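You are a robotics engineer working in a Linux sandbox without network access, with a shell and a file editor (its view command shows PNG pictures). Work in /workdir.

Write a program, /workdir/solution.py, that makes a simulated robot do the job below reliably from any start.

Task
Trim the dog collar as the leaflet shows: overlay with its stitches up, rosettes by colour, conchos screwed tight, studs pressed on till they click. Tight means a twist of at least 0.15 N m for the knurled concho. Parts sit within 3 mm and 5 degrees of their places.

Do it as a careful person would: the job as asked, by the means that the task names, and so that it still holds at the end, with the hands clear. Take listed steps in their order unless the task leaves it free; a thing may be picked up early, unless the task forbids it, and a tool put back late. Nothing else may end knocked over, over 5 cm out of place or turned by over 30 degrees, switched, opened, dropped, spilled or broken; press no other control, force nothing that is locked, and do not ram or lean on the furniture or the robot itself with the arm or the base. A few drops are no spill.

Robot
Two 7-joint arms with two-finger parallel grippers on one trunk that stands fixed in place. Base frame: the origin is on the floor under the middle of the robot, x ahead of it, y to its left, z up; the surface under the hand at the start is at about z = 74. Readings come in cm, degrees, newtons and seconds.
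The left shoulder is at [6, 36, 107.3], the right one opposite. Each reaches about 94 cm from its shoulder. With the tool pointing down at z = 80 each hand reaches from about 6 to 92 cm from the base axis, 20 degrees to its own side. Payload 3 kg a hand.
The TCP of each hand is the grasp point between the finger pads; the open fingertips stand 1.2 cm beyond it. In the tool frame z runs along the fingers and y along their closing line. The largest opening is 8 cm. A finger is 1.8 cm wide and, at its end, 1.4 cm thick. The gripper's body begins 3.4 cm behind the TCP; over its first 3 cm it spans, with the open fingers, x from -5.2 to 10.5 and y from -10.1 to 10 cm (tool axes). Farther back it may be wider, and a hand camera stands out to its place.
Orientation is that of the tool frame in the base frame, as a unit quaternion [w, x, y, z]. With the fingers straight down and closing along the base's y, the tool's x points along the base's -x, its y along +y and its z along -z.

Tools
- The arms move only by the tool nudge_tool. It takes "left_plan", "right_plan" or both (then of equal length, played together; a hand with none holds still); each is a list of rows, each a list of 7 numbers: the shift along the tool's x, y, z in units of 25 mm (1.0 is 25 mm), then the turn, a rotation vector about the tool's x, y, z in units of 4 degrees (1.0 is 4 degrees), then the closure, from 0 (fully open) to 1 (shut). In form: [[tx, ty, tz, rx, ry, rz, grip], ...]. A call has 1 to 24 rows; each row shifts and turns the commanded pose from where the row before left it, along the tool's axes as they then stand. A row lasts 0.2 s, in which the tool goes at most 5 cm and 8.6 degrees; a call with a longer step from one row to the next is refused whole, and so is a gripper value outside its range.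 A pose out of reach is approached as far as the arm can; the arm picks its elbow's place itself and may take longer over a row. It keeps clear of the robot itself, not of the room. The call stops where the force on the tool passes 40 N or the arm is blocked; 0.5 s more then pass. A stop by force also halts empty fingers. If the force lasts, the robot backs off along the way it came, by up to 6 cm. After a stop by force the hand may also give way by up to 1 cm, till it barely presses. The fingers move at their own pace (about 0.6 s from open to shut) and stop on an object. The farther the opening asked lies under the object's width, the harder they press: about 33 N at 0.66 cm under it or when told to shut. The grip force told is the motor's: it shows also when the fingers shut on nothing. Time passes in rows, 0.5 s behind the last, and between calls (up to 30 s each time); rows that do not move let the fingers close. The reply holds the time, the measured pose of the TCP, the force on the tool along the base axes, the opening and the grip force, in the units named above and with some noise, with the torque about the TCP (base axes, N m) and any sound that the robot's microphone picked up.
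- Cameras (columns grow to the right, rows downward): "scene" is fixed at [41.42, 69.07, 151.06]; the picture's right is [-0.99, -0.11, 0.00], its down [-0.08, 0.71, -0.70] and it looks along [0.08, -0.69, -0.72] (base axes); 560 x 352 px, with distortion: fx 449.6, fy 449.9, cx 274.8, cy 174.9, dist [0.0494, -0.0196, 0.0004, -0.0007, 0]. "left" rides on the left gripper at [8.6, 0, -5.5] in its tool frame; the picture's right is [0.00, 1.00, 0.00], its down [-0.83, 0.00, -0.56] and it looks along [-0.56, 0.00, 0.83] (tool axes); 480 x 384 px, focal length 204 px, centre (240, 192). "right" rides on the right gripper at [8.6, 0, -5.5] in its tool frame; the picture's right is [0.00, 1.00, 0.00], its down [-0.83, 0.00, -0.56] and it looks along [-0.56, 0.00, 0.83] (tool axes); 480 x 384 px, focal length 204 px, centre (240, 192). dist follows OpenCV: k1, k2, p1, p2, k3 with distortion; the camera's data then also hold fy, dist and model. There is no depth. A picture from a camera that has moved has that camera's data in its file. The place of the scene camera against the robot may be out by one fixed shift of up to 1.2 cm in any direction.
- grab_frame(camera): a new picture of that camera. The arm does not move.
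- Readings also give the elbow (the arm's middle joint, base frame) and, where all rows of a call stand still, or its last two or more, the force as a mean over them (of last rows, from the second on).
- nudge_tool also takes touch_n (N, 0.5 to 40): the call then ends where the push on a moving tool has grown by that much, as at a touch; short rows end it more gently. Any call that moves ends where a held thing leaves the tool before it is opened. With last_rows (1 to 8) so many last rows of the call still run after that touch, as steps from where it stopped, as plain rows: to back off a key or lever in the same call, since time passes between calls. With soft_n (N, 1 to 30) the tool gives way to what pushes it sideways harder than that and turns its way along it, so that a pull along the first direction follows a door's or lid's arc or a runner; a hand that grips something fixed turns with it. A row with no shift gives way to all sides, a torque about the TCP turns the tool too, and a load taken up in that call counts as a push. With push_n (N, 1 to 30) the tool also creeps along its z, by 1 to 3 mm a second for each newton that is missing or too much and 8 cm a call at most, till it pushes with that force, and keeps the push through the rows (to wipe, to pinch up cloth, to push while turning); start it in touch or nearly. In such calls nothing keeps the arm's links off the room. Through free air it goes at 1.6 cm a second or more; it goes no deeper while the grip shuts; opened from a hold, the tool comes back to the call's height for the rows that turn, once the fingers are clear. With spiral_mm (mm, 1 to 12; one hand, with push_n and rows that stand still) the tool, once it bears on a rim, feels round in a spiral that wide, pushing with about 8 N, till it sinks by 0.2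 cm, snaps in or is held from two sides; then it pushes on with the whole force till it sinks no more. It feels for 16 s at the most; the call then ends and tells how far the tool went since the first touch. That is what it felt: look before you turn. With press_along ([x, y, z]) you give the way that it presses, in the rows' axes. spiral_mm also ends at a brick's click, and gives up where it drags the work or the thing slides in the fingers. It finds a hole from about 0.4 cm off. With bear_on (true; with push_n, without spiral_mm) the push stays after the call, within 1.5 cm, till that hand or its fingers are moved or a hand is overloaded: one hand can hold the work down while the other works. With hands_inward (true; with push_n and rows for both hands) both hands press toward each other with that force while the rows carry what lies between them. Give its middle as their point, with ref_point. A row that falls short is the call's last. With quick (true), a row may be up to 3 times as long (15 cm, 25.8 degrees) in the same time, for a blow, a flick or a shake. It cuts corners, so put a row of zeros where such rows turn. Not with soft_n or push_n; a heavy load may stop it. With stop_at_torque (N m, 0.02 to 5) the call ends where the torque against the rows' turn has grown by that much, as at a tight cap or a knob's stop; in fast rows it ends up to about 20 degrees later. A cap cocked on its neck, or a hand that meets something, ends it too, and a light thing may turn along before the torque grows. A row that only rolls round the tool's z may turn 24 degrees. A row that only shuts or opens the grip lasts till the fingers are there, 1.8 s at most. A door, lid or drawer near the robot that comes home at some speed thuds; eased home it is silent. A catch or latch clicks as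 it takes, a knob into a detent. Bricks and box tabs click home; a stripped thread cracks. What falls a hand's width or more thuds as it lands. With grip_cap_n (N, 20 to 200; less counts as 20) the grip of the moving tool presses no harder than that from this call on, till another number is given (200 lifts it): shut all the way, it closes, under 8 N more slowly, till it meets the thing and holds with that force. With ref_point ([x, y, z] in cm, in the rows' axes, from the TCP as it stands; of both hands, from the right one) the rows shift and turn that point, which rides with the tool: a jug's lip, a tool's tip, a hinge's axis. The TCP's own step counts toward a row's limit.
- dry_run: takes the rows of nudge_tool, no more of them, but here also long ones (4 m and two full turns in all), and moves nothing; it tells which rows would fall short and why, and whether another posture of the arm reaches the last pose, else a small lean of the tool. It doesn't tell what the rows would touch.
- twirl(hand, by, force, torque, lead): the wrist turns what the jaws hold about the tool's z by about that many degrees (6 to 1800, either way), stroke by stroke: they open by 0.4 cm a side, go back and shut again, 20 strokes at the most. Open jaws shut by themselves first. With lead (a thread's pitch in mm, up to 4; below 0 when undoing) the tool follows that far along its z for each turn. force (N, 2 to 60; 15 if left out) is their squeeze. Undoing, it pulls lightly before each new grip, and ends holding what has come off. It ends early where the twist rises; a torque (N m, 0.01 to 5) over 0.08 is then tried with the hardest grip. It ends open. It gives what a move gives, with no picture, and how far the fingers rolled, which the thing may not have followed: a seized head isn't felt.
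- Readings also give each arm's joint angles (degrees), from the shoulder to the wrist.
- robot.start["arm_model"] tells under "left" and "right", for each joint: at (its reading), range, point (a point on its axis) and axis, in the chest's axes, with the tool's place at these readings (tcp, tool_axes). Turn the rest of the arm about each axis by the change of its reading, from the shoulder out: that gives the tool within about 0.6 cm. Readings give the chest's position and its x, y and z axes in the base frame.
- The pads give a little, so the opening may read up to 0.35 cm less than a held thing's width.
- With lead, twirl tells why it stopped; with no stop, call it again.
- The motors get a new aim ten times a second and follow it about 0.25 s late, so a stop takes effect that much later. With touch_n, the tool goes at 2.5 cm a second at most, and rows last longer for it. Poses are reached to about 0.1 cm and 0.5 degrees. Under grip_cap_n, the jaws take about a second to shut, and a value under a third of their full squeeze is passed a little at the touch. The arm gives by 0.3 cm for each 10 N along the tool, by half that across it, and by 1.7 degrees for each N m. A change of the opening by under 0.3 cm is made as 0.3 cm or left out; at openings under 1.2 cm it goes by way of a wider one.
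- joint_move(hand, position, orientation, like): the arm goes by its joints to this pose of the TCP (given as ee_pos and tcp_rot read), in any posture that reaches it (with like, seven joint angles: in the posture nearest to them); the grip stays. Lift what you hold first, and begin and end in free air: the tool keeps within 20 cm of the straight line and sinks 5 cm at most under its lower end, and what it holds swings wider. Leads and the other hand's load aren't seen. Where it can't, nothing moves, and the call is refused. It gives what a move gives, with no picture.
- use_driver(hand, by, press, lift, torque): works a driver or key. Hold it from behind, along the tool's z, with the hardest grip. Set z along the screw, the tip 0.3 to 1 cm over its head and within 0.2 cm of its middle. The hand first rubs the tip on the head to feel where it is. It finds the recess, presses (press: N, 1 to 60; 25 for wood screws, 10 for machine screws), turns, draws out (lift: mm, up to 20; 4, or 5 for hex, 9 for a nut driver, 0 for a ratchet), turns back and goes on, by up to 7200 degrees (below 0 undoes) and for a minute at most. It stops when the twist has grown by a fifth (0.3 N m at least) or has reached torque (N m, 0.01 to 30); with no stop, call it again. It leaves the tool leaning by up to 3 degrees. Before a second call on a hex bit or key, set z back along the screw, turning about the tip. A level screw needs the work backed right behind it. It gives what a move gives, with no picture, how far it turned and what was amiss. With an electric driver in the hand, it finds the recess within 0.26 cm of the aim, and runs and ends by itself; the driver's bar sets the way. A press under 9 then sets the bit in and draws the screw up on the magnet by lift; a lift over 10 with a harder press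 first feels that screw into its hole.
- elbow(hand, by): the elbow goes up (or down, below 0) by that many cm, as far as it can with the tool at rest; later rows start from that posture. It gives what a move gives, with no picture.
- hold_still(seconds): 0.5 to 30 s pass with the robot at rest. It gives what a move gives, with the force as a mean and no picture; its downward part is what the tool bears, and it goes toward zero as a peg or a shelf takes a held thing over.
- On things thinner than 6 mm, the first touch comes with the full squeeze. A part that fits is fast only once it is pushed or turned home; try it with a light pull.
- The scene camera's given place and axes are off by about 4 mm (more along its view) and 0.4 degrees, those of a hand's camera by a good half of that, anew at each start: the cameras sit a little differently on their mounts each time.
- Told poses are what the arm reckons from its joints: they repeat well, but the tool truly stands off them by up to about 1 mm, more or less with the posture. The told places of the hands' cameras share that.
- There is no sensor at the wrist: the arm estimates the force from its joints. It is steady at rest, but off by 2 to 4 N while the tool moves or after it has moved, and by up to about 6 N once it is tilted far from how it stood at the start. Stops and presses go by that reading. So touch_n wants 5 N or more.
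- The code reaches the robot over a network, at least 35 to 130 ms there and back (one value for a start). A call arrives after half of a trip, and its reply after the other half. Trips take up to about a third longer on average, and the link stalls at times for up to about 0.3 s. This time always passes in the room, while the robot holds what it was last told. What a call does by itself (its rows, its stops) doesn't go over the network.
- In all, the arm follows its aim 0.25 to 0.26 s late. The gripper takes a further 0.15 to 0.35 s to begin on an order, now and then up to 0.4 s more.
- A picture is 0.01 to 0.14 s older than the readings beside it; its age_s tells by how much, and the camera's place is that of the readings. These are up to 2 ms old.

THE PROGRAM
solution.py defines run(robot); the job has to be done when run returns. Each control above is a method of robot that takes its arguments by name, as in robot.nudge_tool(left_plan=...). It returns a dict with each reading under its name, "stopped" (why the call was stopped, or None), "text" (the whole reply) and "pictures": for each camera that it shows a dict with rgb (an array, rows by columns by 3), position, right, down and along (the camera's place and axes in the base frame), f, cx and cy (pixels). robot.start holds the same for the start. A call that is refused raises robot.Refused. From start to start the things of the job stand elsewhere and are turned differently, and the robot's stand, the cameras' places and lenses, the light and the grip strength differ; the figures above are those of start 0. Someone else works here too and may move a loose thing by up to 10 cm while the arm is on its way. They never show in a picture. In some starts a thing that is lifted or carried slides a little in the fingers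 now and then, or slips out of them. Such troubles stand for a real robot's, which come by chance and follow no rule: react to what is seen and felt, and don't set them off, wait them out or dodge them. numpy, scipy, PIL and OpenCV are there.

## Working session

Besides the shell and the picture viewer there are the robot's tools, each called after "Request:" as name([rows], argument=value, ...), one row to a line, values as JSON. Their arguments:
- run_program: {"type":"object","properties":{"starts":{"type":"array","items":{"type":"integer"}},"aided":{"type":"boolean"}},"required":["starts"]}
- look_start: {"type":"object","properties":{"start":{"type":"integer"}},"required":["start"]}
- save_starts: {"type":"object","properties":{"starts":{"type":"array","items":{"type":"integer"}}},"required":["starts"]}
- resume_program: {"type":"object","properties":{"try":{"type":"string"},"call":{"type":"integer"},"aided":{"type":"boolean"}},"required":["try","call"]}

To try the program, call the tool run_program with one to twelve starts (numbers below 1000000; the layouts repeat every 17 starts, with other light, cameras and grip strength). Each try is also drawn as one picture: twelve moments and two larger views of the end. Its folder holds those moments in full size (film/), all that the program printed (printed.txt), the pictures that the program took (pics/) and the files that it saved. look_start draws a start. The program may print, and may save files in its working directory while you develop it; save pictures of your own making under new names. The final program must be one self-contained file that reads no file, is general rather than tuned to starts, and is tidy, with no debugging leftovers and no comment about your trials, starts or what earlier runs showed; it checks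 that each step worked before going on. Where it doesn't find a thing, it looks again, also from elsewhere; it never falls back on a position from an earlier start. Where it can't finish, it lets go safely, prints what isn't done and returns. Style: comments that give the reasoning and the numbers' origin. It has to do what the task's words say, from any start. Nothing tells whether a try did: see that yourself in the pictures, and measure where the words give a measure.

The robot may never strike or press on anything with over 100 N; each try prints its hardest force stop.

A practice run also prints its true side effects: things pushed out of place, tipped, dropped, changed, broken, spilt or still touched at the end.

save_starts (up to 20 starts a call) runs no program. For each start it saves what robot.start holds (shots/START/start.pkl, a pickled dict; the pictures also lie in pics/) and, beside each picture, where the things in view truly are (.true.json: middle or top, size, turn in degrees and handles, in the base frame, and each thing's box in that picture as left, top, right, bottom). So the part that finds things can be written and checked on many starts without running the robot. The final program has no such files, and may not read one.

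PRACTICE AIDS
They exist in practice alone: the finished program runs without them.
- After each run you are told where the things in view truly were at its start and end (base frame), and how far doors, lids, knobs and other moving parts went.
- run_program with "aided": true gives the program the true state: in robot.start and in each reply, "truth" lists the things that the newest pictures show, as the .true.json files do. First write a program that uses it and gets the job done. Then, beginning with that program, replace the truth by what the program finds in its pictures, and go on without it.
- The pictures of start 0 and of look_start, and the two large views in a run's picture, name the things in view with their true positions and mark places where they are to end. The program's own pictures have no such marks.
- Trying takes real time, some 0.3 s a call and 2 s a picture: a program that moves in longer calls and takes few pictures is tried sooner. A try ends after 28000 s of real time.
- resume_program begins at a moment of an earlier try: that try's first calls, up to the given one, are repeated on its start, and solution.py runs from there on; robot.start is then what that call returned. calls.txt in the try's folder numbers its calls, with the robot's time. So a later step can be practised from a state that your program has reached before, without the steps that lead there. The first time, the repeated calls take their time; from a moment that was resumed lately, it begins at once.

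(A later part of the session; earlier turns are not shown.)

Request:
run_program(starts=[3,4,6,9,10,13,16,8], aided=true)

```text
start 3: the program ran to its end; ended at 284 s after 244 calls; force stops 0; side effects: none; picture: runs/024_start3/film.png
truly, at the start (base frame, cm): overlay strap middle [74.7, 6.5, 76.3], turned -90.0 degrees; teal leather rosette middle [69.0, 28.5, 76.4], turned -90.0 degrees; red leather rosette middle [69.0, -7.5, 76.4], turned -90.0 degrees; cream leather rosette middle [69.0, -15.5, 76.4], turned -90.0 degrees; red leather rosette middle [69.0, 20.5, 76.4], turned -90.0 degrees; teal leather rosette middle [69.0, 12.5, 76.4], turned -90.0 degrees; knurled concho middle [52.7, 34.9, 76.1], turned 119.0 degrees; knurled concho middle [52.4, 24.3, 76.1], turned -90.0 degrees; knurled concho middle [51.2, 11.7, 76.1], turned 78.0 degrees; knurled concho middle [46.4, 22.1, 76.1], turned -123.0 degrees; knurled concho middle [46.3, 16.4, 76.1], turned 72.0 degrees; brass stud middle [53.6, 1.7, 76.0], turned 80.0 degrees; brass stud middle [54.3, -8.5, 76.0], turned 168.0 degrees; brass stud middle [55.0, -11.5, 76.0], turned 90.0 degrees; brass stud middle [44.7, 0.0, 76.0], turned -176.0 degrees; brass stud middle [44.7, -3.6, 76.0], turned 100.0 degrees
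truly, at the end (base frame, cm): overlay strap middle [64.1, 6.5, 77.1], turned -88.0 degrees; teal leather rosette middle [68.6, 28.5, 76.4], turned -90.0 degrees; red leather rosette middle [68.6, -7.5, 76.4], turned -90.0 degrees; cream leather rosette middle [68.6, -15.5, 76.4], turned -90.0 degrees; red leather rosette middle [68.6, 20.5, 76.4], turned -90.0 degrees; teal leather rosette middle [68.6, 12.5, 76.4], turned -90.0 degrees; knurled concho middle [52.3, 34.9, 76.1], turned 119.0 degrees; knurled concho middle [52.0, 24.3, 76.1], turned -90.0 degrees; knurled concho middle [50.8, 11.7, 76.1], turned 78.0 degrees; knurled concho middle [46.0, 22.1, 76.1], turned -123.0 degrees; knurled concho middle [45.9, 16.4, 76.1], turned 71.0 degrees; brass stud middle [53.2, 1.7, 76.0], turned 80.0 degrees; brass stud middle [53.9, -8.5, 76.0], turned 168.0 degrees; brass stud middle [54.6, -11.5, 76.0], turned 90.0 degrees; brass stud middle [44.3, 0.0, 76.0], turned -176.0 degrees; brass stud middle [44.3, -3.6, 76.0], turned 100.0 degrees
284.4

start 4: the program ran to its end; ended at 225 s after 174 calls; force stops 0; side effects: none; picture: runs/024_start4/film.png
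truly, at the start (base frame, cm): overlay strap middle [79.7, -3.5, 76.3], turned -90.0 degrees; teal leather rosette middle [74.0, 18.5, 76.4], turned -90.0 degrees; red leather rosette middle [74.0, -17.5, 76.4], turned -90.0 degrees; cream leather rosette middle [74.0, -25.5, 76.4], turned -90.0 degrees; red leather rosette middle [74.0, 10.5, 76.4], turned -90.0 degrees; teal leather rosette middle [74.0, 2.5, 76.4], turned -90.0 degrees; knurled concho middle [60.0, 18.5, 76.1], turned 90.0 degrees; knurled concho middle [60.0, 12.5, 76.1], turned 90.0 degrees; knurled concho middle [60.3, -1.7, 76.1], turned 6.0 degrees; knurled concho middle [53.4, 9.5, 76.1], turned -151.0 degrees; knurled concho middle [57.8, 5.3, 76.1], turned -29.0 degrees; brass stud middle [61.4, -13.0, 76.0], turned -103.0 degrees; brass stud middle [60.0, -16.5, 76.0], turned 90.0 degrees; brass stud middle [60.3, -20.2, 76.0], turned -169.0 degrees; brass stud middle [56.5, -13.9, 76.0], turned -92.0 degrees; brass stud middle [55.7, -18.2, 76.0], turned -2.0 degrees
truly, at the end (base frame, cm): overlay strap middle [66.8, -3.7, 76.0], turned -90.0 degrees; teal leather rosette middle [73.9, 18.4, 76.4], turned -90.0 degrees; red leather rosette middle [74.8, -16.9, 77.1], turned -87.0 degrees; cream leather rosette middle [73.9, -25.6, 76.4], turned -90.0 degrees; red leather rosette middle [73.9, 10.4, 76.4], turned -90.0 degrees; teal leather rosette middle [73.9, 2.4, 76.4], turned -90.0 degrees; knurled concho middle [59.9, 18.4, 76.1], turned 90.0 degrees; knurled concho middle [59.8, 12.4, 76.1], turned 90.0 degrees; knurled concho middle [60.1, -1.8, 76.1], turned 6.0 degrees; knurled concho middle [53.2, 9.4, 76.1], turned -152.0 degrees; knurled concho middle [57.6, 5.2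, 76.1], turned -29.0 degrees; brass stud middle [61.2, -13.1, 76.0], turned -103.0 degrees; brass stud middle [59.8, -16.6, 76.0], turned 90.0 degrees; brass stud middle [60.1, -20.3, 76.0], turned -169.0 degrees; brass stud middle [56.3, -14.0, 76.0], turned -92.0 degrees; brass stud middle [55.5, -18.3, 76.0], turned -2.0 degrees
225.3

start 6: the program ran to its end; ended at 332 s after 277 calls; force stops 1, the hardest at 40 N; side effects: none; picture: runs/024_start6/film.png
truly, at the start (base frame, cm): overlay strap middle [64.7, -3.5, 76.3], turned -90.0 degrees; teal leather rosette middle [59.0, 18.5, 76.4], turned -90.0 degrees; red leather rosette middle [59.0, -17.5, 76.4], turned -90.0 degrees; cream leather rosette middle [59.0, -25.5, 76.4], turned -90.0 degrees; red leather rosette middle [59.0, 10.5, 76.4], turned -90.0 degrees; teal leather rosette middle [59.0, 2.5, 76.4], turned -90.0 degrees; knurled concho middle [44.3, 24.6, 76.1], turned 93.0 degrees; knurled concho middle [45.0, 12.5, 76.1], turned 90.0 degrees; knurled concho middle [44.6, 4.5, 76.1], turned 161.0 degrees; knurled concho middle [36.8, 15.6, 76.1], turned 36.0 degrees; knurled concho middle [35.8, 3.6, 76.1], turned 170.0 degrees; brass stud middle [46.6, -13.0, 76.0], turned 25.0 degrees; brass stud middle [46.7, -18.0, 76.0], turned -94.0 degrees; brass stud middle [45.0, -21.5, 76.0], turned 90.0 degrees; brass stud middle [35.9, -13.6, 76.0], turned -54.0 degrees; brass stud middle [34.3, -18.5, 76.0], turned 4.0 degrees
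truly, at the end (base frame, cm): overlay strap middle [62.6, -3.6, 76.7], turned -90.0 degrees; teal leather rosette middle [59.0, 18.5, 76.4], turned -90.0 degrees; red leather rosette middle [59.3, -17.5, 76.7], turned -91.0 degrees; cream leather rosette middle [59.0, -25.5, 76.4], turned -90.0 degrees; red leather rosette middle [59.7, 9.3, 76.3], turned -84.0 degrees; teal leather rosette middle [59.1, 2.5, 76.4], turned -94.0 degrees; knurled concho middle [44.3, 24.6, 76.1], turned 93.0 degrees; knurled concho middle [45.0, 12.5, 76.1], turned 90.0 degrees; knurled concho middle [44.6, 4.5, 76.1], turned 161.0 degrees; knurled concho middle [36.8, 15.6, 76.1], turned 36.0 degrees; knurled concho middle [35.8, 3.6, 76.1], turned 170.0 degrees; brass stud middle [46.6, -13.0, 76.0], turned 25.0 degrees; brass stud middle [46.7, -18.0, 76.0], turned -94.0 degrees; brass stud middle [45.0, -21.5, 76.0], turned 90.0 degrees; brass stud middle [35.9, -13.6, 76.0], turned -54.0 degrees; brass stud middle [34.3, -18.5, 76.0], turned 4.0 degrees
332.1

start 9: the program ran to its end; ended at 220 s after 184 calls; force stops 0; side effects: none; picture: runs/024_start9/film.png
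truly, at the start (base frame, cm): overlay strap middle [74.7, 1.5, 76.3], turned -90.0 degrees; teal leather rosette middle [69.0, 23.5, 76.4], turned -90.0 degrees; red leather rosette middle [69.0, -12.5, 76.4], turned -90.0 degrees; cream leather rosette middle [69.0, -20.5, 76.4], turned -90.0 degrees; red leather rosette middle [69.0, 15.5, 76.4], turned -90.0 degrees; teal leather rosette middle [69.0, 7.5, 76.4], turned -90.0 degrees; knurled concho middle [56.1, 25.5, 76.1], turned 87.0 degrees; knurled concho middle [55.0, 17.5, 76.1], turned 90.0 degrees; knurled concho middle [55.0, 11.5, 76.1], turned 90.0 degrees; knurled concho middle [45.5, 20.1, 76.1], turned 53.0 degrees; knurled concho middle [49.2, 8.4, 76.1], turned -175.0 degrees; brass stud middle [56.5, -4.6, 76.0], turned 143.0 degrees; brass stud middle [57.2, -10.2, 76.0], turned -175.0 degrees; brass stud middle [55.0, -16.5, 76.0], turned 90.0 degrees; brass stud middle [49.9, -4.6, 76.0], turned -42.0 degrees; brass stud middle [49.8, -8.3, 76.0], turned 30.0 degrees
truly, at the end (base frame, cm): overlay strap middle [62.0, 1.6, 76.0], turned -90.0 degrees; teal leather rosette middle [69.0, 23.5, 76.4], turned -90.0 degrees; red leather rosette middle [69.2, -14.1, 76.3], turned -102.0 degrees; cream leather rosette middle [69.0, -20.5, 76.4], turned -90.0 degrees; red leather rosette middle [69.0, 15.5, 76.4], turned -90.0 degrees; teal leather rosette middle [69.0, 7.5, 76.4], turned -90.0 degrees; knurled concho middle [56.1, 25.5, 76.1], turned 87.0 degrees; knurled concho middle [55.0, 17.5, 76.1], turned 90.0 degrees; knurled concho middle [55.0, 11.5, 76.1], turned 90.0 degrees; knurled concho middle [45.5, 20.1, 76.1], turned 53.0 degrees; knurled concho middle [49.2, 8.4,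 76.1], turned -175.0 degrees; brass stud middle [56.5, -4.6, 76.0], turned 143.0 degrees; brass stud middle [57.2, -10.2, 76.0], turned -175.0 degrees; brass stud middle [55.0, -16.5, 76.0], turned 90.0 degrees; brass stud middle [49.9, -4.6, 76.0], turned -42.0 degrees; brass stud middle [49.8, -8.3, 76.0], turned 30.0 degrees
219.9

start 10: the program ran to its end; ended at 224 s after 182 calls; force stops 0; side effects: none; picture: runs/024_start10/film.png
truly, at the start (base frame, cm): overlay strap middle [74.7, 6.5, 76.3], turned -90.0 degrees; teal leather rosette middle [69.0, 28.5, 76.4], turned -90.0 degrees; red leather rosette middle [69.0, -7.5, 76.4], turned -90.0 degrees; cream leather rosette middle [69.0, -15.5, 76.4], turned -90.0 degrees; red leather rosette middle [69.0, 20.5, 76.4], turned -90.0 degrees; teal leather rosette middle [69.0, 12.5, 76.4], turned -90.0 degrees; knurled concho middle [56.0, 30.0, 76.1], turned -88.0 degrees; knurled concho middle [53.3, 25.4, 76.1], turned 122.0 degrees; knurled concho middle [54.1, 8.0, 76.1], turned 124.0 degrees; knurled concho middle [47.4, 25.3, 76.1], turned 53.0 degrees; knurled concho middle [50.2, 12.5, 76.1], turned 102.0 degrees; brass stud middle [52.7, 2.7, 76.0], turned 87.0 degrees; brass stud middle [55.0, -6.5, 76.0], turned 90.0 degrees; brass stud middle [55.6, -10.6, 76.0], turned 163.0 degrees; brass stud middle [45.0, 1.8, 76.0], turned -21.0 degrees; brass stud middle [46.4, -1.2, 76.0], turned -30.0 degrees
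truly, at the end (base frame, cm): overlay strap middle [62.0, 6.5, 76.0], turned -90.0 degrees; teal leather rosette middle [69.0, 28.5, 76.4], turned -90.0 degrees; red leather rosette middle [69.0, -7.5, 76.4], turned -90.0 degrees; cream leather rosette middle [69.0, -15.5, 76.4], turned -90.0 degrees; red leather rosette middle [69.0, 20.5, 76.4], turned -90.0 degrees; teal leather rosette middle [69.0, 12.5, 76.4], turned -90.0 degrees; knurled concho middle [56.0, 30.0, 76.1], turned -88.0 degrees; knurled concho middle [53.3, 25.4, 76.1], turned 122.0 degrees; knurled concho middle [54.1, 8.0, 76.1], turned 124.0 degrees; knurled concho middle [47.4, 25.3, 76.1], turned 53.0 degrees; knurled concho middle [50.2, 12.5, 76.1], turned 102.0 degrees; brass stud middle [52.7, 2.7, 76.0], turned 87.0 degrees; brass stud middle [55.0, -6.5, 76.0], turned 90.0 degrees; brass stud middle [55.6, -10.6, 76.0], turned 163.0 degrees; brass stud middle [45.0, 1.8, 76.0], turned -21.0 degrees; brass stud middle [46.4, -1.2, 76.0], turned -30.0 degrees
223.7

start 13: the program ran to its end; ended at 377 s after 321 calls; force stops 0; side effects: none; picture: runs/024_start13/film.png
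truly, at the start (base frame, cm): overlay strap middle [69.7, 1.5, 76.3], turned -90.0 degrees; teal leather rosette middle [64.0, 23.5, 76.4], turned -90.0 degrees; red leather rosette middle [64.0, -12.5, 76.4], turned -90.0 degrees; cream leather rosette middle [64.0, -20.5, 76.4], turned -90.0 degrees; red leather rosette middle [64.0, 15.5, 76.4], turned -90.0 degrees; teal leather rosette middle [64.0, 7.5, 76.4], turned -90.0 degrees; knurled concho middle [46.9, 32.2, 76.1], turned -41.0 degrees; knurled concho middle [50.8, 17.3, 76.1], turned -94.0 degrees; knurled concho middle [48.4, 9.9, 76.1], turned 89.0 degrees; knurled concho middle [42.1, 18.1, 76.1], turned 112.0 degrees; knurled concho middle [42.4, 11.0, 76.1], turned -160.0 degrees; brass stud middle [46.2, -9.6, 76.0], turned -24.0 degrees; brass stud middle [52.3, -13.4, 76.0], turned -46.0 degrees; brass stud middle [50.0, -16.5, 76.0], turned 90.0 degrees; brass stud middle [41.6, -5.9, 76.0], turned -114.0 degrees; brass stud middle [40.6, -13.2, 76.0], turned 167.0 degrees
truly, at the end (base frame, cm): overlay strap middle [61.6, 1.6, 75.5], turned -90.0 degrees; teal leather rosette middle [64.0, 23.5, 76.4], turned -90.0 degrees; red leather rosette middle [64.0, -12.5, 76.4], turned -90.0 degrees; cream leather rosette middle [64.0, -20.5, 76.4], turned -90.0 degrees; red leather rosette middle [61.6, 16.2, 76.0], turned -124.0 degrees; teal leather rosette middle [61.7, 6.7, 76.0], turned -94.0 degrees; knurled concho middle [46.9, 32.2, 76.1], turned -41.0 degrees; knurled concho middle [50.8, 17.3, 76.1], turned -94.0 degrees; knurled concho middle [48.4, 9.9, 76.1], turned 89.0 degrees; knurled concho middle [42.1, 18.1, 76.1], turned 112.0 degrees; knurled concho middle [42.4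, 11.0, 76.1], turned -160.0 degrees; brass stud middle [46.2, -9.6, 76.0], turned -24.0 degrees; brass stud middle [52.3, -13.4, 76.0], turned -46.0 degrees; brass stud middle [50.0, -16.5, 76.0], turned 90.0 degrees; brass stud middle [41.6, -5.9, 76.0], turned -114.0 degrees; brass stud middle [40.6, -13.2, 76.0], turned 167.0 degrees
376.5

start 16: the program ran to its end; ended at 369 s after 307 calls; force stops 0; side effects: none; picture: runs/024_start16/film.png
truly, at the start (base frame, cm): overlay strap middle [59.7, 1.5, 76.3], turned -90.0 degrees; teal leather rosette middle [54.0, 23.5, 76.4], turned -90.0 degrees; red leather rosette middle [54.0, -12.5, 76.4], turned -90.0 degrees; cream leather rosette middle [54.0, -20.5, 76.4], turned -90.0 degrees; red leather rosette middle [54.0, 15.5, 76.4], turned -90.0 degrees; teal leather rosette middle [54.0, 7.5, 76.4], turned -90.0 degrees; knurled concho middle [41.0, 22.5, 76.1], turned 108.0 degrees; knurled concho middle [40.0, 17.5, 76.1], turned 90.0 degrees; knurled concho middle [39.6, 3.8, 76.1], turned 22.0 degrees; knurled concho middle [32.3, 20.1, 76.1], turned 73.0 degrees; knurled concho middle [30.9, 9.1, 76.1], turned 49.0 degrees; brass stud middle [42.0, -3.0, 76.0], turned 119.0 degrees; brass stud middle [40.0, -11.5, 76.0], turned 90.0 degrees; brass stud middle [40.0, -16.5, 76.0], turned 90.0 degrees; brass stud middle [36.5, -5.0, 76.0], turned 130.0 degrees; brass stud middle [36.2, -11.7, 76.0], turned 157.0 degrees
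truly, at the end (base frame, cm): overlay strap middle [51.5, 1.7, 75.5], turned -90.0 degrees; teal leather rosette middle [53.9, 23.5, 76.4], turned -90.0 degrees; red leather rosette middle [51.5, -13.2, 76.0], turned -47.0 degrees; cream leather rosette middle [53.9, -20.5, 76.4], turned -90.0 degrees; red leather rosette middle [53.9, 15.5, 76.4], turned -90.0 degrees; teal leather rosette middle [53.9, 7.5, 76.4], turned -90.0 degrees; knurled concho middle [40.9, 22.5, 76.1], turned 108.0 degrees; knurled concho middle [39.9, 17.5, 76.1], turned 90.0 degrees; knurled concho middle [39.5, 3.8, 76.1], turned 22.0 degrees; knurled concho middle [32.2, 20.1, 76.1], turned 73.0 degrees; knurled concho middle [30.8, 9.1, 76.1], turned 49.0 degrees; brass stud middle [41.9, -3.0, 76.0], turned 119.0 degrees; brass stud middle [39.9, -11.5, 76.0], turned 90.0 degrees; brass stud middle [39.9, -16.5, 76.0], turned 90.0 degrees; brass stud middle [36.4, -5.0, 76.0], turned 130.0 degrees; brass stud middle [36.1, -11.7, 76.0], turned 157.0 degrees
369.3

start 8: the program ran to its end; ended at 205 s after 173 calls; force stops 0; side effects: none; picture: runs/024_start8/film.png
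truly, at the start (base frame, cm): overlay strap middle [69.7, -3.5, 76.3], turned -90.0 degrees; teal leather rosette middle [64.0, 18.5, 76.4], turned -90.0 degrees; red leather rosette middle [64.0, -17.5, 76.4], turned -90.0 degrees; cream leather rosette middle [64.0, -25.5, 76.4], turned -90.0 degrees; red leather rosette middle [64.0, 10.5, 76.4], turned -90.0 degrees; teal leather rosette middle [64.0, 2.5, 76.4], turned -90.0 degrees; knurled concho middle [46.8, 18.0, 76.1], turned -108.0 degrees; knurled concho middle [50.0, 12.5, 76.1], turned 90.0 degrees; knurled concho middle [46.7, -1.2, 76.1], turned 170.0 degrees; knurled concho middle [43.9, 9.1, 76.1], turned -67.0 degrees; knurled concho middle [40.7, -2.0, 76.1], turned 58.0 degrees; brass stud middle [50.0, -11.5, 76.0], turned 90.0 degrees; brass stud middle [47.2, -18.1, 76.0], turned 11.0 degrees; brass stud middle [50.1, -20.0, 76.0], turned 87.0 degrees; brass stud middle [44.5, -11.5, 76.0], turned 90.0 degrees; brass stud middle [44.5, -16.5, 76.0], turned 90.0 degrees
truly, at the end (base frame, cm): overlay strap middle [57.0, -3.5, 76.0], turned -90.0 degrees; teal leather rosette middle [64.0, 18.5, 76.4], turned -90.0 degrees; red leather rosette middle [62.5, -17.8, 76.3], turned -103.0 degrees; cream leather rosette middle [64.0, -25.5, 76.4], turned -90.0 degrees; red leather rosette middle [64.0, 10.5, 76.4], turned -90.0 degrees; teal leather rosette middle [64.0, 2.5, 76.4], turned -89.0 degrees; knurled concho middle [46.8, 18.0, 76.1], turned -108.0 degrees; knurled concho middle [50.0, 12.5, 76.1], turned 90.0 degrees; knurled concho middle [46.7, -1.2, 76.1], turned 170.0 degrees; knurled concho middle [43.9, 9.1, 76.1], turned -67.0 degrees; knurled concho middle [40.7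, -2.0, 76.1], turned 58.0 degrees; brass stud middle [50.0, -11.5, 76.0], turned 90.0 degrees; brass stud middle [47.2, -18.1, 76.0], turned 10.0 degrees; brass stud middle [50.1, -20.0, 76.0], turned 87.0 degrees; brass stud middle [44.5, -11.5, 76.0], turned 90.0 degrees; brass stud middle [44.5, -16.5, 76.0], turned 90.0 degrees
205.1
```

```bash
cd /workdir && grep -a "DROP\|Once more\|^find\|overlay TRUE\|Stuck:\|ALL DONE" runs/024_start*/log.txt | cut -c1-190 | head -70
```

```text
runs/024_start10/log.txt:find (array([12.58, -0.1 ,  0.6 ]), np.float64(0.0)) TRUE overlay  d=[12.61 -0.05  0.87] tilt 0 yaw -90.0
runs/024_start10/log.txt:DROP overlay [1.72 0.01 5.15] 0.85
runs/024_start10/log.txt:Once more: induced drop.
runs/024_start10/log.txt:find (array([ 1.95, -0.42,  0.6 ]), np.float64(-2.7)) TRUE overlay  d=[ 2.15 -0.11  0.84] tilt 16 yaw -93.0
runs/024_start10/log.txt:Once more: the overlay doesn't lie flat where it was seen.
runs/024_start10/log.txt:find (array([ 1.96, -0.49,  0.6 ]), np.float64(-2.7)) TRUE overlay  d=[ 2.15 -0.11  0.84] tilt 16 yaw -93.0
runs/024_start10/log.txt:Once more: the overlay doesn't lie flat where it was seen.
runs/024_start10/log.txt:find (array([11.22,  1.5 ,  0.6 ]), np.float64(0.3)) TRUE overlay  d=[11.45  1.59  0.84] tilt 0 yaw -90.0
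runs/024_start10/log.txt:#179 t218 47:52 l overlay TRUE overlay  d=[ 0.05  0.09 -0.06] tilt 0 yaw -90.0
runs/024_start10/log.txt:ALL DONE
runs/024_start13/log.txt:find (array([12.5, -0. ,  0.6]), np.float64(-0.1)) TRUE overlay  d=[12.71  0.13  0.89] tilt 0 yaw -90.0
runs/024_start13/log.txt:DROP overlay [ 3.51 -0.01  5.15] 0.7
runs/024_start13/log.txt:Once more: induced drop.
runs/024_start13/log.txt:find (array([ 3.12, -0.13,  0.6 ]), np.float64(-3.6)) TRUE overlay  d=[3.41 0.23 0.59] tilt 10 yaw -94.0
runs/024_start13/log.txt:Once more: the fingers didn't get the overlay by its sides.
runs/024_start13/log.txt:find (array([ 3.98, -0.01,  0.6 ]), np.float64(-2.4)) TRUE overlay  d=[4.31 0.23 0.39] tilt 8 yaw -92.0
runs/024_start13/log.txt:Once more: the fingers didn't get the overlay by its sides.
runs/024_start13/log.txt:find (array([ 4.49, -0.  ,  0.6 ]), np.float64(-0.2)) TRUE overlay  d=[4.91 0.23 0.09] tilt 0 yaw -90.0
runs/024_start13/log.txt:Once more: the fingers didn't get the overlay by its sides.
runs/024_start13/log.txt:find (array([4.15, 0.03, 0.6 ]), np.float64(-0.6)) TRUE overlay  d=[4.61 0.23 0.09] tilt 0 yaw -90.0
runs/024_start13/log.txt:Once more: the fingers didn't get the overlay by its sides.
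runs/024_start13/log.txt:find (array([4.13, 0.  , 0.6 ]), np.float64(-0.1)) TRUE overlay  d=[4.61 0.23 0.09] tilt 0 yaw -90.0
runs/024_start13/log.txt:Once more: the fingers didn't get the overlay by its sides.
runs/024_start13/log.txt:find (array([4.13, 0.05, 0.6 ]), np.float64(-0.1)) TRUE overlay  d=[4.61 0.23 0.09] tilt 0 yaw -90.0
runs/024_start13/log.txt:Once more: the fingers didn't get the overlay by its sides.
runs/024_start13/log.txt:find (array([4.09, 0.05, 0.6 ]), np.float64(-0.2)) TRUE overlay  d=[4.61 0.23 0.09] tilt 0 yaw -90.0
runs/024_start13/log.txt:Once more: the fingers didn't get the overlay by its sides.
runs/024_start13/log.txt:find (array([4.13, 0.05, 0.6 ]), np.float64(-0.1)) TRUE overlay  d=[4.61 0.23 0.09] tilt 0 yaw -90.0
runs/024_start13/log.txt:Once more: the fingers didn't get the overlay by its sides.
runs/024_start13/log.txt:find (array([4.11, 0.04, 0.6 ]), np.float64(-0.1)) TRUE overlay  d=[4.61 0.23 0.09] tilt 0 yaw -90.0
runs/024_start13/log.txt:Once more: the fingers didn't get the overlay by its sides.
runs/024_start13/log.txt:    try: work(job); print('ALL DONE')
runs/024_start13/log.txt:<run_path>.Stuck: the fingers didn't get the overlay by its sides
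runs/024_start16/log.txt:find (array([12.47, -0.05,  0.6 ]), np.float64(-0.2)) TRUE overlay  d=[12.67 -0.13  0.87] tilt 0 yaw -90.0
runs/024_start16/log.txt:DROP overlay [ 3.45 -0.02  5.17] 0.7
runs/024_start16/log.txt:Once more: induced drop.
runs/024_start16/log.txt:find (array([3.21, 0.14, 0.6 ]), np.float64(3.6)) TRUE overlay  d=[ 3.47 -0.03  0.47] tilt 9 yaw -86.0
runs/024_start16/log.txt:Once more: the fingers didn't get the overlay by its sides.
runs/024_start16/log.txt:find (array([4.33, 0.1 , 0.6 ]), np.float64(0.2)) TRUE overlay  d=[4.77 0.07 0.07] tilt 0 yaw -90.0
runs/024_start16/log.txt:Once more: the fingers didn't get the overlay by its sides.
runs/024_start16/log.txt:find (array([4.31, 0.1 , 0.6 ]), np.float64(0.4)) TRUE overlay  d=[4.77 0.07 0.07] tilt 0 yaw -90.0
runs/024_start16/log.txt:Once more: the fingers didn't get the overlay by its sides.
runs/024_start16/log.txt:find (array([4.32, 0.14, 0.6 ]), np.float64(0.4)) TRUE overlay  d=[4.77 0.07 0.07] tilt 0 yaw -90.0
runs/024_start16/log.txt:Once more: the fingers didn't get the overlay by its sides.
runs/024_start16/log.txt:find (array([4.34, 0.1 , 0.6 ]), np.float64(-0.7)) TRUE overlay  d=[4.77 0.07 0.07] tilt 0 yaw -90.0
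runs/024_start16/log.txt:Once more: the fingers didn't get the overlay by its sides.
runs/024_start16/log.txt:find (array([4.35, 0.1 , 0.6 ]), np.float64(-0.5)) TRUE overlay  d=[4.77 0.07 0.07] tilt 0 yaw -90.0
runs/024_start16/log.txt:Once more: the fingers didn't get the overlay by its sides.
runs/024_start16/log.txt:find (array([4.34, 0.1 , 0.6 ]), np.float64(-0.5)) TRUE overlay  d=[4.77 0.07 0.07] tilt 0 yaw -90.0
runs/024_start16/log.txt:Once more: the fingers didn't get the overlay by its sides.
runs/024_start16/log.txt:find (array([4.  , 0.15, 0.6 ]), np.float64(0.1)) TRUE overlay  d=[4.47 0.07 0.07] tilt 0 yaw -90.0
runs/024_start16/log.txt:Once more: the fingers didn't get the overlay by its sides.
runs/024_start16/log.txt:find (array([4.04, 0.1 , 0.6 ]), np.float64(-0.2)) TRUE overlay  d=[4.47 0.07 0.07] tilt 0 yaw -90.0
runs/024_start16/log.txt:Once more: the fingers didn't get the overlay by its sides.
runs/024_start16/log.txt:    try: work(job); print('ALL DONE')
runs/024_start16/log.txt:<run_path>.Stuck: the fingers didn't get the overlay by its sides
runs/024_start3/log.txt:find (array([12.53, -0.1 ,  0.6 ]), np.float64(0.1)) TRUE overlay  d=[12.78 -0.14  0.89] tilt 0 yaw -90.0
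runs/024_start3/log.txt:DROP overlay [ 0.59 -0.01  5.15] 0.95
runs/024_start3/log.txt:Once more: induced drop.
runs/024_start3/log.txt:find (array([ 1.11, -0.05,  0.6 ]), np.float64(0.0)) TRUE overlay  d=[1.15 0.14 1.29] tilt 34 yaw -90.0
runs/024_start3/log.txt:Once more: the overlay doesn't lie flat where it was seen.
runs/024_start3/log.txt:find (array([ 1.1, -0. ,  0.6]), np.float64(-0.0)) TRUE overlay  d=[1.15 0.14 1.29] tilt 34 yaw -90.0
runs/024_start3/log.txt:Once more: the fingers didn't get the overlay by its sides.
runs/024_start3/log.txt:find None TRUE overlay  d=[1.25 0.14 1.79] tilt 90 yaw -89.0
runs/024_start3/log.txt:find (array([ 1.55, -0.05,  0.6 ]), np.float64(0.7)) TRUE overlay  d=[1.25 0.14 1.79] tilt 90 yaw -89.0
runs/024_start3/log.txt:Once more: the fingers didn't get the overlay by its sides.
runs/024_start3/log.txt:find None TRUE overlay  d=[1.45 0.14 1.79] tilt 90 yaw -89.0
runs/024_start3/log.txt:find (array([ 1.87, -0.05,  0.6 ]), np.float64(1.2)) TRUE overlay  d=[1.45 0.14 1.79] tilt 90 yaw -89.0
runs/024_start3/log.txt:Once more: the fingers didn't get the overlay by its sides.
runs/024_start3/log.txt:find None TRUE overlay  d=[1.85 0.04 1.79] tilt 93 yaw -88.0
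```

```bash
cd /workdir && cat src/10_head.py src/20_view.py src/30_shape.py
```

```text
"""Trim the dog collar: overlay, rosettes, conchos, studs, in the leaflet's order.

The holes leave under a millimetre of play on the posts, while the hand cameras are told up to
4 mm wrong. So each hand first calibrates its camera on the collar's stitches, and from then on
measures every part, and the post it goes on, from close by just before it acts.

Lengths are in cm, angles in degrees, forces in N. Poses are 4 x 4 matrices in the base frame.
The collar's own frame lies on its top face at the middle post, with y towards the buckle.
"""
from collections import Counter, namedtuple
from contextlib import suppress
from functools import cache
from itertools import islice, product

import cv2
import numpy as np
from scipy.optimize import least_squares
from scipy.spatial.transform import Rotation

# ---------------------------------------------------------------- the kit, measured from pictures
TABLE_Z = 74.0                  # from the task; each hand refines it by touching the board
BOARD_THICK = 1.4
BOARD_X, BOARD_Y = (-18.5, 15.5), (-36.0, 36.0)      # its edges in the collar's frame
TABLE_X = -22.5                 # the table's near edge, likewise
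COLLAR_THICK = 0.45
RAIL_X, RAIL_Y = (2.05, 3.05), (-24.6, 18.9)         # the two wooden rails of the jig
JIG = (-3.05, 3.05), (-30.0, 29.5)                   # with its end stops
LEAFLET_X = 18.0                # the leaflet's foot behind the board; it leans back from there
POST_PITCH = 3.2                # posts -5 to 5; the even ones are tall and threaded
TALL_POSTS, SHORT_POSTS = (-4, -2, 0, 2, 4), (5, 3, 1, -1, -3, -5)
TALL_POST, SHORT_POST = 1.35, 0.85                   # heights over the collar
OVERLAY_SIZE = (2.6, 35.0, 0.3)
OVERLAY_AREA = (-1.3, 1.3), (-17.5, 17.5)            # once it is laid

# Two dashed seams at x = +-offset, from y = first to last; a dash has its middle at y = phase.
Seams = namedtuple("Seams", "offset first last pitch phase")
COLLAR_SEAMS = Seams(1.627, -25.0, 19.5, 0.502, -0.175)
OVERLAY_SEAMS = Seams(1.02, -17.0, 17.0, 0.503, 0.03)

UP = np.array([0.0, 0.0, 1.0])


# ---------------------------------------------------------------- poses
def turn(rotvec):
    return Rotation.from_rotvec(np.radians(rotvec)).as_matrix()


def pose(place, axes=np.eye(3)):
    result = np.eye(4)
    result[:3, :3], result[:3, 3] = axes, place
    return result


def moved(frame, change):
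    """The frame shifted by change[:3] and turned by change[3:], both in its own axes."""
    return frame @ pose(change[:3], turn(change[3:]))


def apply(frame, points):
    return np.asarray(points, float) @ frame[:3, :3].T + frame[:3, 3]


def unit(vector):
    return vector / (np.linalg.norm(vector, axis=-1, keepdims=True) + 1e-9)


def heading(direction):
    return np.degrees(np.arctan2(direction[1], direction[0]))


def angle_between(a, b):
    return np.degrees(np.arccos(np.clip(unit(a) @ unit(b), -1, 1)))


def grid(*steps):
    """All combinations of the given values, one to a row."""
    return np.stack(np.meshgrid(*steps, indexing="ij"), -1).reshape(-1, len(steps)).astype(float)


def span(reach, step):
    count = round(reach / step)
    return np.arange(-count, count + 1) * step


# ---------------------------------------------------------------- pictures
class View:
    """A hand camera's picture, with the tool's pose and the correction of the camera's place."""

    def __init__(self, picture, tool, opening, correction):
        self.rgb = picture["rgb"].astype(np.float32)
        self.focal = picture["f"]
        self.middle = np.array([picture["cx"], picture["cy"]]) - 0.5      # told from the pixels' corner
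        axes = np.column_stack([picture[name] for name in ("right", "down", "along")])
        self.told = pose(picture["position"], axes)
        self.tool = tool
        self.correct(correction)
        self.clear = self._clear_of_hand(opening)
        self._fields = {}

    def correct(self, correction):
        self.camera = moved(self.told, correction)
        self.eye = self.camera[:3, 3]

    def depth(self, points):
        return np.maximum((np.asarray(points) - self.eye) @ self.camera[:3, 2], 0.1)

    def project(self, points):
        across = (np.asarray(points) - self.eye) @ self.camera[:3, :2]
        return self.middle + self.focal * across / self.depth(points)[..., None]

    def on_level(self, pixel, z):
        """Where the ray through a pixel meets the level z."""
        ray = self.camera[:3, :3] @ np.append((pixel - self.middle) / self.focal, 1)
        return self.eye + ray * (z - self.eye[2]) / ray[2]

    @staticmethod
    def read(image, pixels):
        """Values between the pixels; zero outside the picture."""
        flat = np.reshape(pixels, (-1, 2)).astype(np.float32)
        width = 1024                                  # cv2.remap takes only maps of a limited side
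        padded = np.pad(flat, ((0, -len(flat) % width), (0, 0))).reshape(-1, width, 2)
        values = cv2.remap(image, padded, None, cv2.INTER_LINEAR).reshape(-1, *image.shape[2:])
        return values[:len(flat)].reshape(np.shape(pixels)[:-1] + image.shape[2:])

    def sample(self, image, points):
        return self.read(image, self.project(points))

    def shows(self, points):
        return self.sample(self.clear, points) > 0.99

    def _clear_of_hand(self, opening):
        """1 where the picture shows the room, 0 on the fingers and the gripper's body."""
        clear = np.ones(self.rgb.shape[:2], np.float32)
        clear[364:] = 0
        # Sections through a finger: tool z, half width, inner and outer face beyond the opening.
        sections = [(1.25, 0.95, 0, 1.5), (-1.0, 1.0, 0, 1.7), (-3.4, 1.3, 0.5, 3.2)]
        for side, (a, b) in product((-1, 1), zip(sections, sections[1:])):
            corners = [(x, side * (opening / 2 + y), z) for z, half, *faces in (a, b)
                       for x in (-half, half) for y in faces]
            hull = cv2.convexHull(self.project(apply(self.tool, corners)).round().astype(np.int32))
            cv2.fillConvexPoly(clear, hull, 0)
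        return cv2.erode(clear, np.ones((3, 3)))

    def edge_field(self, blur):
        """Each pixel's edge direction as (cos, sin) of twice its angle, so that it has no sign.

        Dividing by the contrast nearby makes faint and glaring edges count alike. Shiny parts
        need that: they are brighter than their ground in one place and darker in the next.
        """
        if not self._fields:
            image = cv2.GaussianBlur(np.log(self.rgb + 25), (0, 0), 0.8)
            dy, dx = np.gradient(image, axis=(0, 1))
            field = np.dstack([(dx * dx - dy * dy).sum(-1), 2 * (dx * dy).sum(-1)])
            energy = (dx * dx + dy * dy).sum(-1)
            grain = 4 * np.median(energy)
            self._fields[0] = field * (self.clear / (cv2.GaussianBlur(energy, (0, 0), 2.5) + grain))[..., None]
        if blur not in self._fields:
            self._fields[blur] = cv2.GaussianBlur(self._fields[0], (0, 0), blur)
        return self._fields[blur]


def warmth(rgb):
    """Red against blue: high for wood, brass and the overlay, near zero for board and collar."""
    return (rgb[..., 0] - rgb[..., 2]) / (rgb.sum(-1) + 60)


# ---------------------------------------------------------------- round parts
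def axes_about(axis):
    first = unit(np.cross(axis, UP if abs(axis[2]) < 0.9 else (1, 0, 0)))
    return np.array([first, np.cross(axis, first), axis])


class Shape:
    """A turned part as a mesh whose edges are matched to the edges in pictures.

    The profile runs as (radius, height, sharp) from the middle of the underside to the middle of
    the top. A mesh edge shows where it is sharp and faces the camera, or is part of the outline.
    """

    def __init__(self, profile, fluted=(), sides=24):
        self.radius = max(r for r, _, _ in profile)
        self.height = max(h for _, h, _ in profile)
        wall = [h for r, h, _ in profile if r == self.radius]
        self.waist = np.mean(wall) - self.height / 2          # the middle of the wall, where it is gripped
        self.corners = np.array([(r, h - self.height / 2) for r, h, _ in profile])
        angles = np.arange(sides) * 2 * np.pi / sides
        half = np.pi / sides

        def ring(r, h, offset=0.0):
            return np.column_stack([r * np.cos(angles + offset), r * np.sin(angles + offset), np.full(sides, h)])

        steps = np.diff([p[:2] for p in profile], axis=0)
        normals = unit(np.column_stack([steps[:, 1], -steps[:, 0]]))
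        edges = []            # rows of: middle, extent, the two faces' normals, weight if no outline
        for i, (r, h, sharp) in enumerate(profile[1:-1]):
            edges.append((ring(r, h), ring(2 * half * r, 0, np.pi / 2), ring(*normals[i]), ring(*normals[i + 1]), sharp))
        for i, (step, normal) in enumerate(zip(steps, normals)):
            count = int(np.ceil(np.hypot(*step) / 0.3)) if step[1] else 0
            for k in range(count):
                r, h = profile[i][:2] + step * (k + 0.5) / count
                edges.append((ring(r, h), ring(*step / count), ring(*normal, -half), ring(*normal, half),
                              FLUTE_WEIGHT * (i in fluted)))
        self.middles, self.extents, self.faces_a, self.faces_b = (np.vstack([e[k] for e in edges]) for k in range(4))
        self.middles[:, 2] -= self.height / 2
        self.weights = np.repeat([e[4] for e in edges], sides)

    def underside(self, axis):
        """How far the lowest point lies below the centre."""
        return (self.corners @ (np.hypot(axis[0], axis[1]), -axis[2])).max()

    def clearance(self, centre, axis, ground):
        """The least height of the part over the ground; below zero where it would cut into it."""
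        points = centre + self.middles @ axes_about(axis)
        return (points[:, 2] - ground(points)).min()

    def edges(self, view, centre, axis):
        """The edges that show: their pixels, their lengths, and their directions as in edge_field."""
        axes = axes_about(axis)
        to_eye = axes @ (view.eye - centre) - self.middles
        front_a, front_b = (self.faces_a * to_eye).sum(1) > 0, (self.faces_b * to_eye).sum(1) > 0
        weights = np.where(front_a != front_b, 1.0, self.weights * front_a)
        shown = weights > 0
        points = centre + self.middles[shown] @ axes
        pixels = view.project(points)
        extents = view.project(points + 0.01 * self.extents[shown] @ axes) - pixels
        normal = np.arctan2(extents[:, 0], -extents[:, 1])
        lengths = 100 * np.hypot(*extents.T) * weights[shown] * view.depth(centre) / view.focal
        return pixels, lengths, np.column_stack([np.cos(2 * normal), np.sin(2 * normal)])

    def match(self, view, centre, axis, shifts, blur):
        """For each shift of the part, the length of its edges that the picture bears out."""
        pixels, lengths, ways = self.edges(view, centre, axis)
        # Small shifts only move and scale the part's picture.
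        scales = view.depth(centre) / view.depth(centre + shifts)
        shifted = view.project(centre + shifts)[:, None] + scales[:, None, None] * (pixels - view.project(centre))
        field = view.read(view.edge_field(blur), shifted)
        return field.reshape(len(shifts), -1) @ (lengths[:, None] * ways).ravel(), lengths.sum()


FLUTE_WEIGHT = 0.25             # only some flutes catch the light
CONCHO = Shape([(0, 0, 0), (0.27, 0, 1), (1.16, 0, 1), (1.16, 0.9, 1), (0.32, 1.3, 1), (0, 1.3, 0)], fluted=(2, 3))
STUD = Shape([(0, 0, 0), (0.24, 0, 1), (0.655, 0, 1), (0.655, 0.72, 1), (0.35, 1.04, 0), (0.12, 1.2, 0), (0, 1.2, 0)])
ROSETTE = Shape([(0, 0, 0), (0.28, 0, 1), (1.74, 0, 1), (1.74, 0.4, 0.6), (0.28, 0.4, 1), (0, 0.4, 0)])

Found = namedtuple("Found", "centre axis score")


def directions(tilts, step):
    return [turn(h * UP) @ turn((0, tilt, 0)) @ UP for tilt in tilts
            for h in (np.arange(0, 360, step) if tilt % 180 else [0])]


CIRCLE = np.array(directions([90], 30))


def best_shift(shape, views, centre, axis, shifts, blur):
    """The best of the shifts. Each cm of edge that the part should show costs a little."""
    matches = [shape.match(view, centre, axis, shifts, blur) for view in views]
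    scores = sum(found - 0.3 * length for found, length in matches) / len(views)
    return Found(centre + shifts[scores.argmax()], axis, scores.max())


def refine(shape, views, part, turning=True):
    """Narrow a rough match down to about 0.2 mm and 2 degrees."""
    for step, blur, lean in ((0.08, 1.5, 10), (0.05, 1.0, 6), (0.03, 0.7, 4), (0.015, 0.7, 2)):
        shifts = grid(*[span(2 * step, step)] * 3)
        part = best_shift(shape, views, part.centre, part.axis, shifts, blur)
        for _ in range(3 * turning):
            side = unit(np.cross(part.axis, (0.3, 0.5, 0.4)))
            leaned = [turn(lean * turn(h * part.axis) @ side) @ part.axis for h in range(0, 360, 60)]
            other = max((best_shift(shape, views, part.centre, a, shifts, blur) for a in leaned), key=lambda f: f.score)
            if other.score <= part.score:
                break
            part = other
    return part


def best_of(parts):
    return max(parts, key=lambda part: part.score)


def hole_darkness(shape, view, part):
    """How much darker the middle of the part's underside is than the ring about it, as a log."""
    light = np.log(cv2.GaussianBlur(view.rgb.mean(-1), (0, 0), 0.7) + 10)
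    middle, plane = part.centre - shape.height / 2 * part.axis, axes_about(part.axis)
    inside = view.sample(light, middle + grid(span(0.16, 0.04), span(0.16, 0.04), [0]) @ plane)
    return np.percentile(view.sample(light, middle + 0.5 * CIRCLE @ plane), 25) - np.percentile(inside, 20)


def locate(shape, views, guess, ground, reach=1.5):
    """The part near the guess, however it lies. The first view looks down on it."""
    flat, near = grid(span(reach, 0.12), span(reach, 0.12), [0]), grid(*[span(0.2, 0.1)] * 3)
    rough = []
    for axis in directions((0, 25, 50, 70, 90, 125, 153, 180), 20):
        centre = best_shift(shape, views[:1], guess, axis, flat, 2.0).centre
        ray = (centre - views[0].eye) / (centre - views[0].eye)[2]
        shifts = (span(2.4, 0.12)[:, None, None] * ray + grid(span(0.12, 0.12), span(0.12, 0.12), [0])).reshape(-1, 3)
        above = centre[2] + shifts[:, 2] - shape.underside(axis) > ground(centre + shifts) - 0.2
        rough.append(best_shift(shape, views, centre, axis, shifts[above], 2.0))
    # Blurred edges tell the place well, but it takes sharper ones to tell how a stubby part lies.
    place = best_of(rough).centre
    rough = [best_of(best_shift(shape, views, centre, f.axis, near, 1.0) for centre in (f.centre, place)) for f in rough]
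    on_side = best_of(f for f in rough if abs(f.axis[2]) < 0.01)
    level = [refine(shape, views, f, turning=False) for f in (rough[0], rough[-1])]
    tilted = [refine(shape, views, f) for f in sorted(rough, key=lambda f: -f.score)[:5] + [on_side]]
    # The wall's edges fit as well with the part end for end, so that is always tried too.
    for options in (level, tilted):
        best = best_of(options)
        other = Found(best.centre + 2 * shape.waist * best.axis, -best.axis, 0)
        options.append(refine(shape, views, other, turning=options is tilted))

    def credit(part):
        # A slight tilt can always fit some noise. But a part that leans on nothing stands level or lies on
        # its side, so any other tilt must do clearly better.
        rise = abs(part.axis[2])
        doubt = 0 if rise == 1 else 0.05 if rise < 0.12 and shape is not ROSETTE else 0.15
        # And a part rests on the ground: it doesn't cut into it, and floats only on a peg or another part.
        gap = shape.clearance(part.centre, part.axis, ground)
        doubt += 0.5 * np.clip(abs(gap) - 0.15, 0, 0.3) + max(-gap - 0.3, 0)
        # A metal part's blind hole tells its ends apart: it gives 0.3 to 1.8, the other end under 0.15.
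        facing = [view for view in views if angle_between(part.centre - view.eye, part.axis) < 63]
        if facing and shape is not ROSETTE:
            doubt += np.clip(0.5 - 2 * np.mean([hole_darkness(shape, view, part) for view in facing]), -0.15, 0.5)
        return part.score - doubt * abs(part.score)

    return max(level + tilted, key=credit)


def likeness(shape, view, part, share=0.5):
    """How well a view bears out the part's edges, in the worse share of the sectors that show.

    A straight edge or a corner of the board fits a part well too, but only on one or two sides.
    """
    pixels, lengths, ways = shape.edges(view, part.centre, part.axis)
    lengths = lengths * (view.read(view.clear, pixels) > 0.99)
    found = lengths * (view.read(view.edge_field(0.7), pixels) * ways).sum(1)
    sectors = (heading((pixels - view.project(part.centre)).T) // 45).astype(int) % 8
    found, lengths = (np.bincount(sectors, values, 8) for values in (found, lengths))
    shown = lengths > 0.3 * shape.radius
    return np.sort(found[shown] / lengths[shown])[:int(share * shown.sum())].mean() if shown.sum() > 2 else 0.0
```

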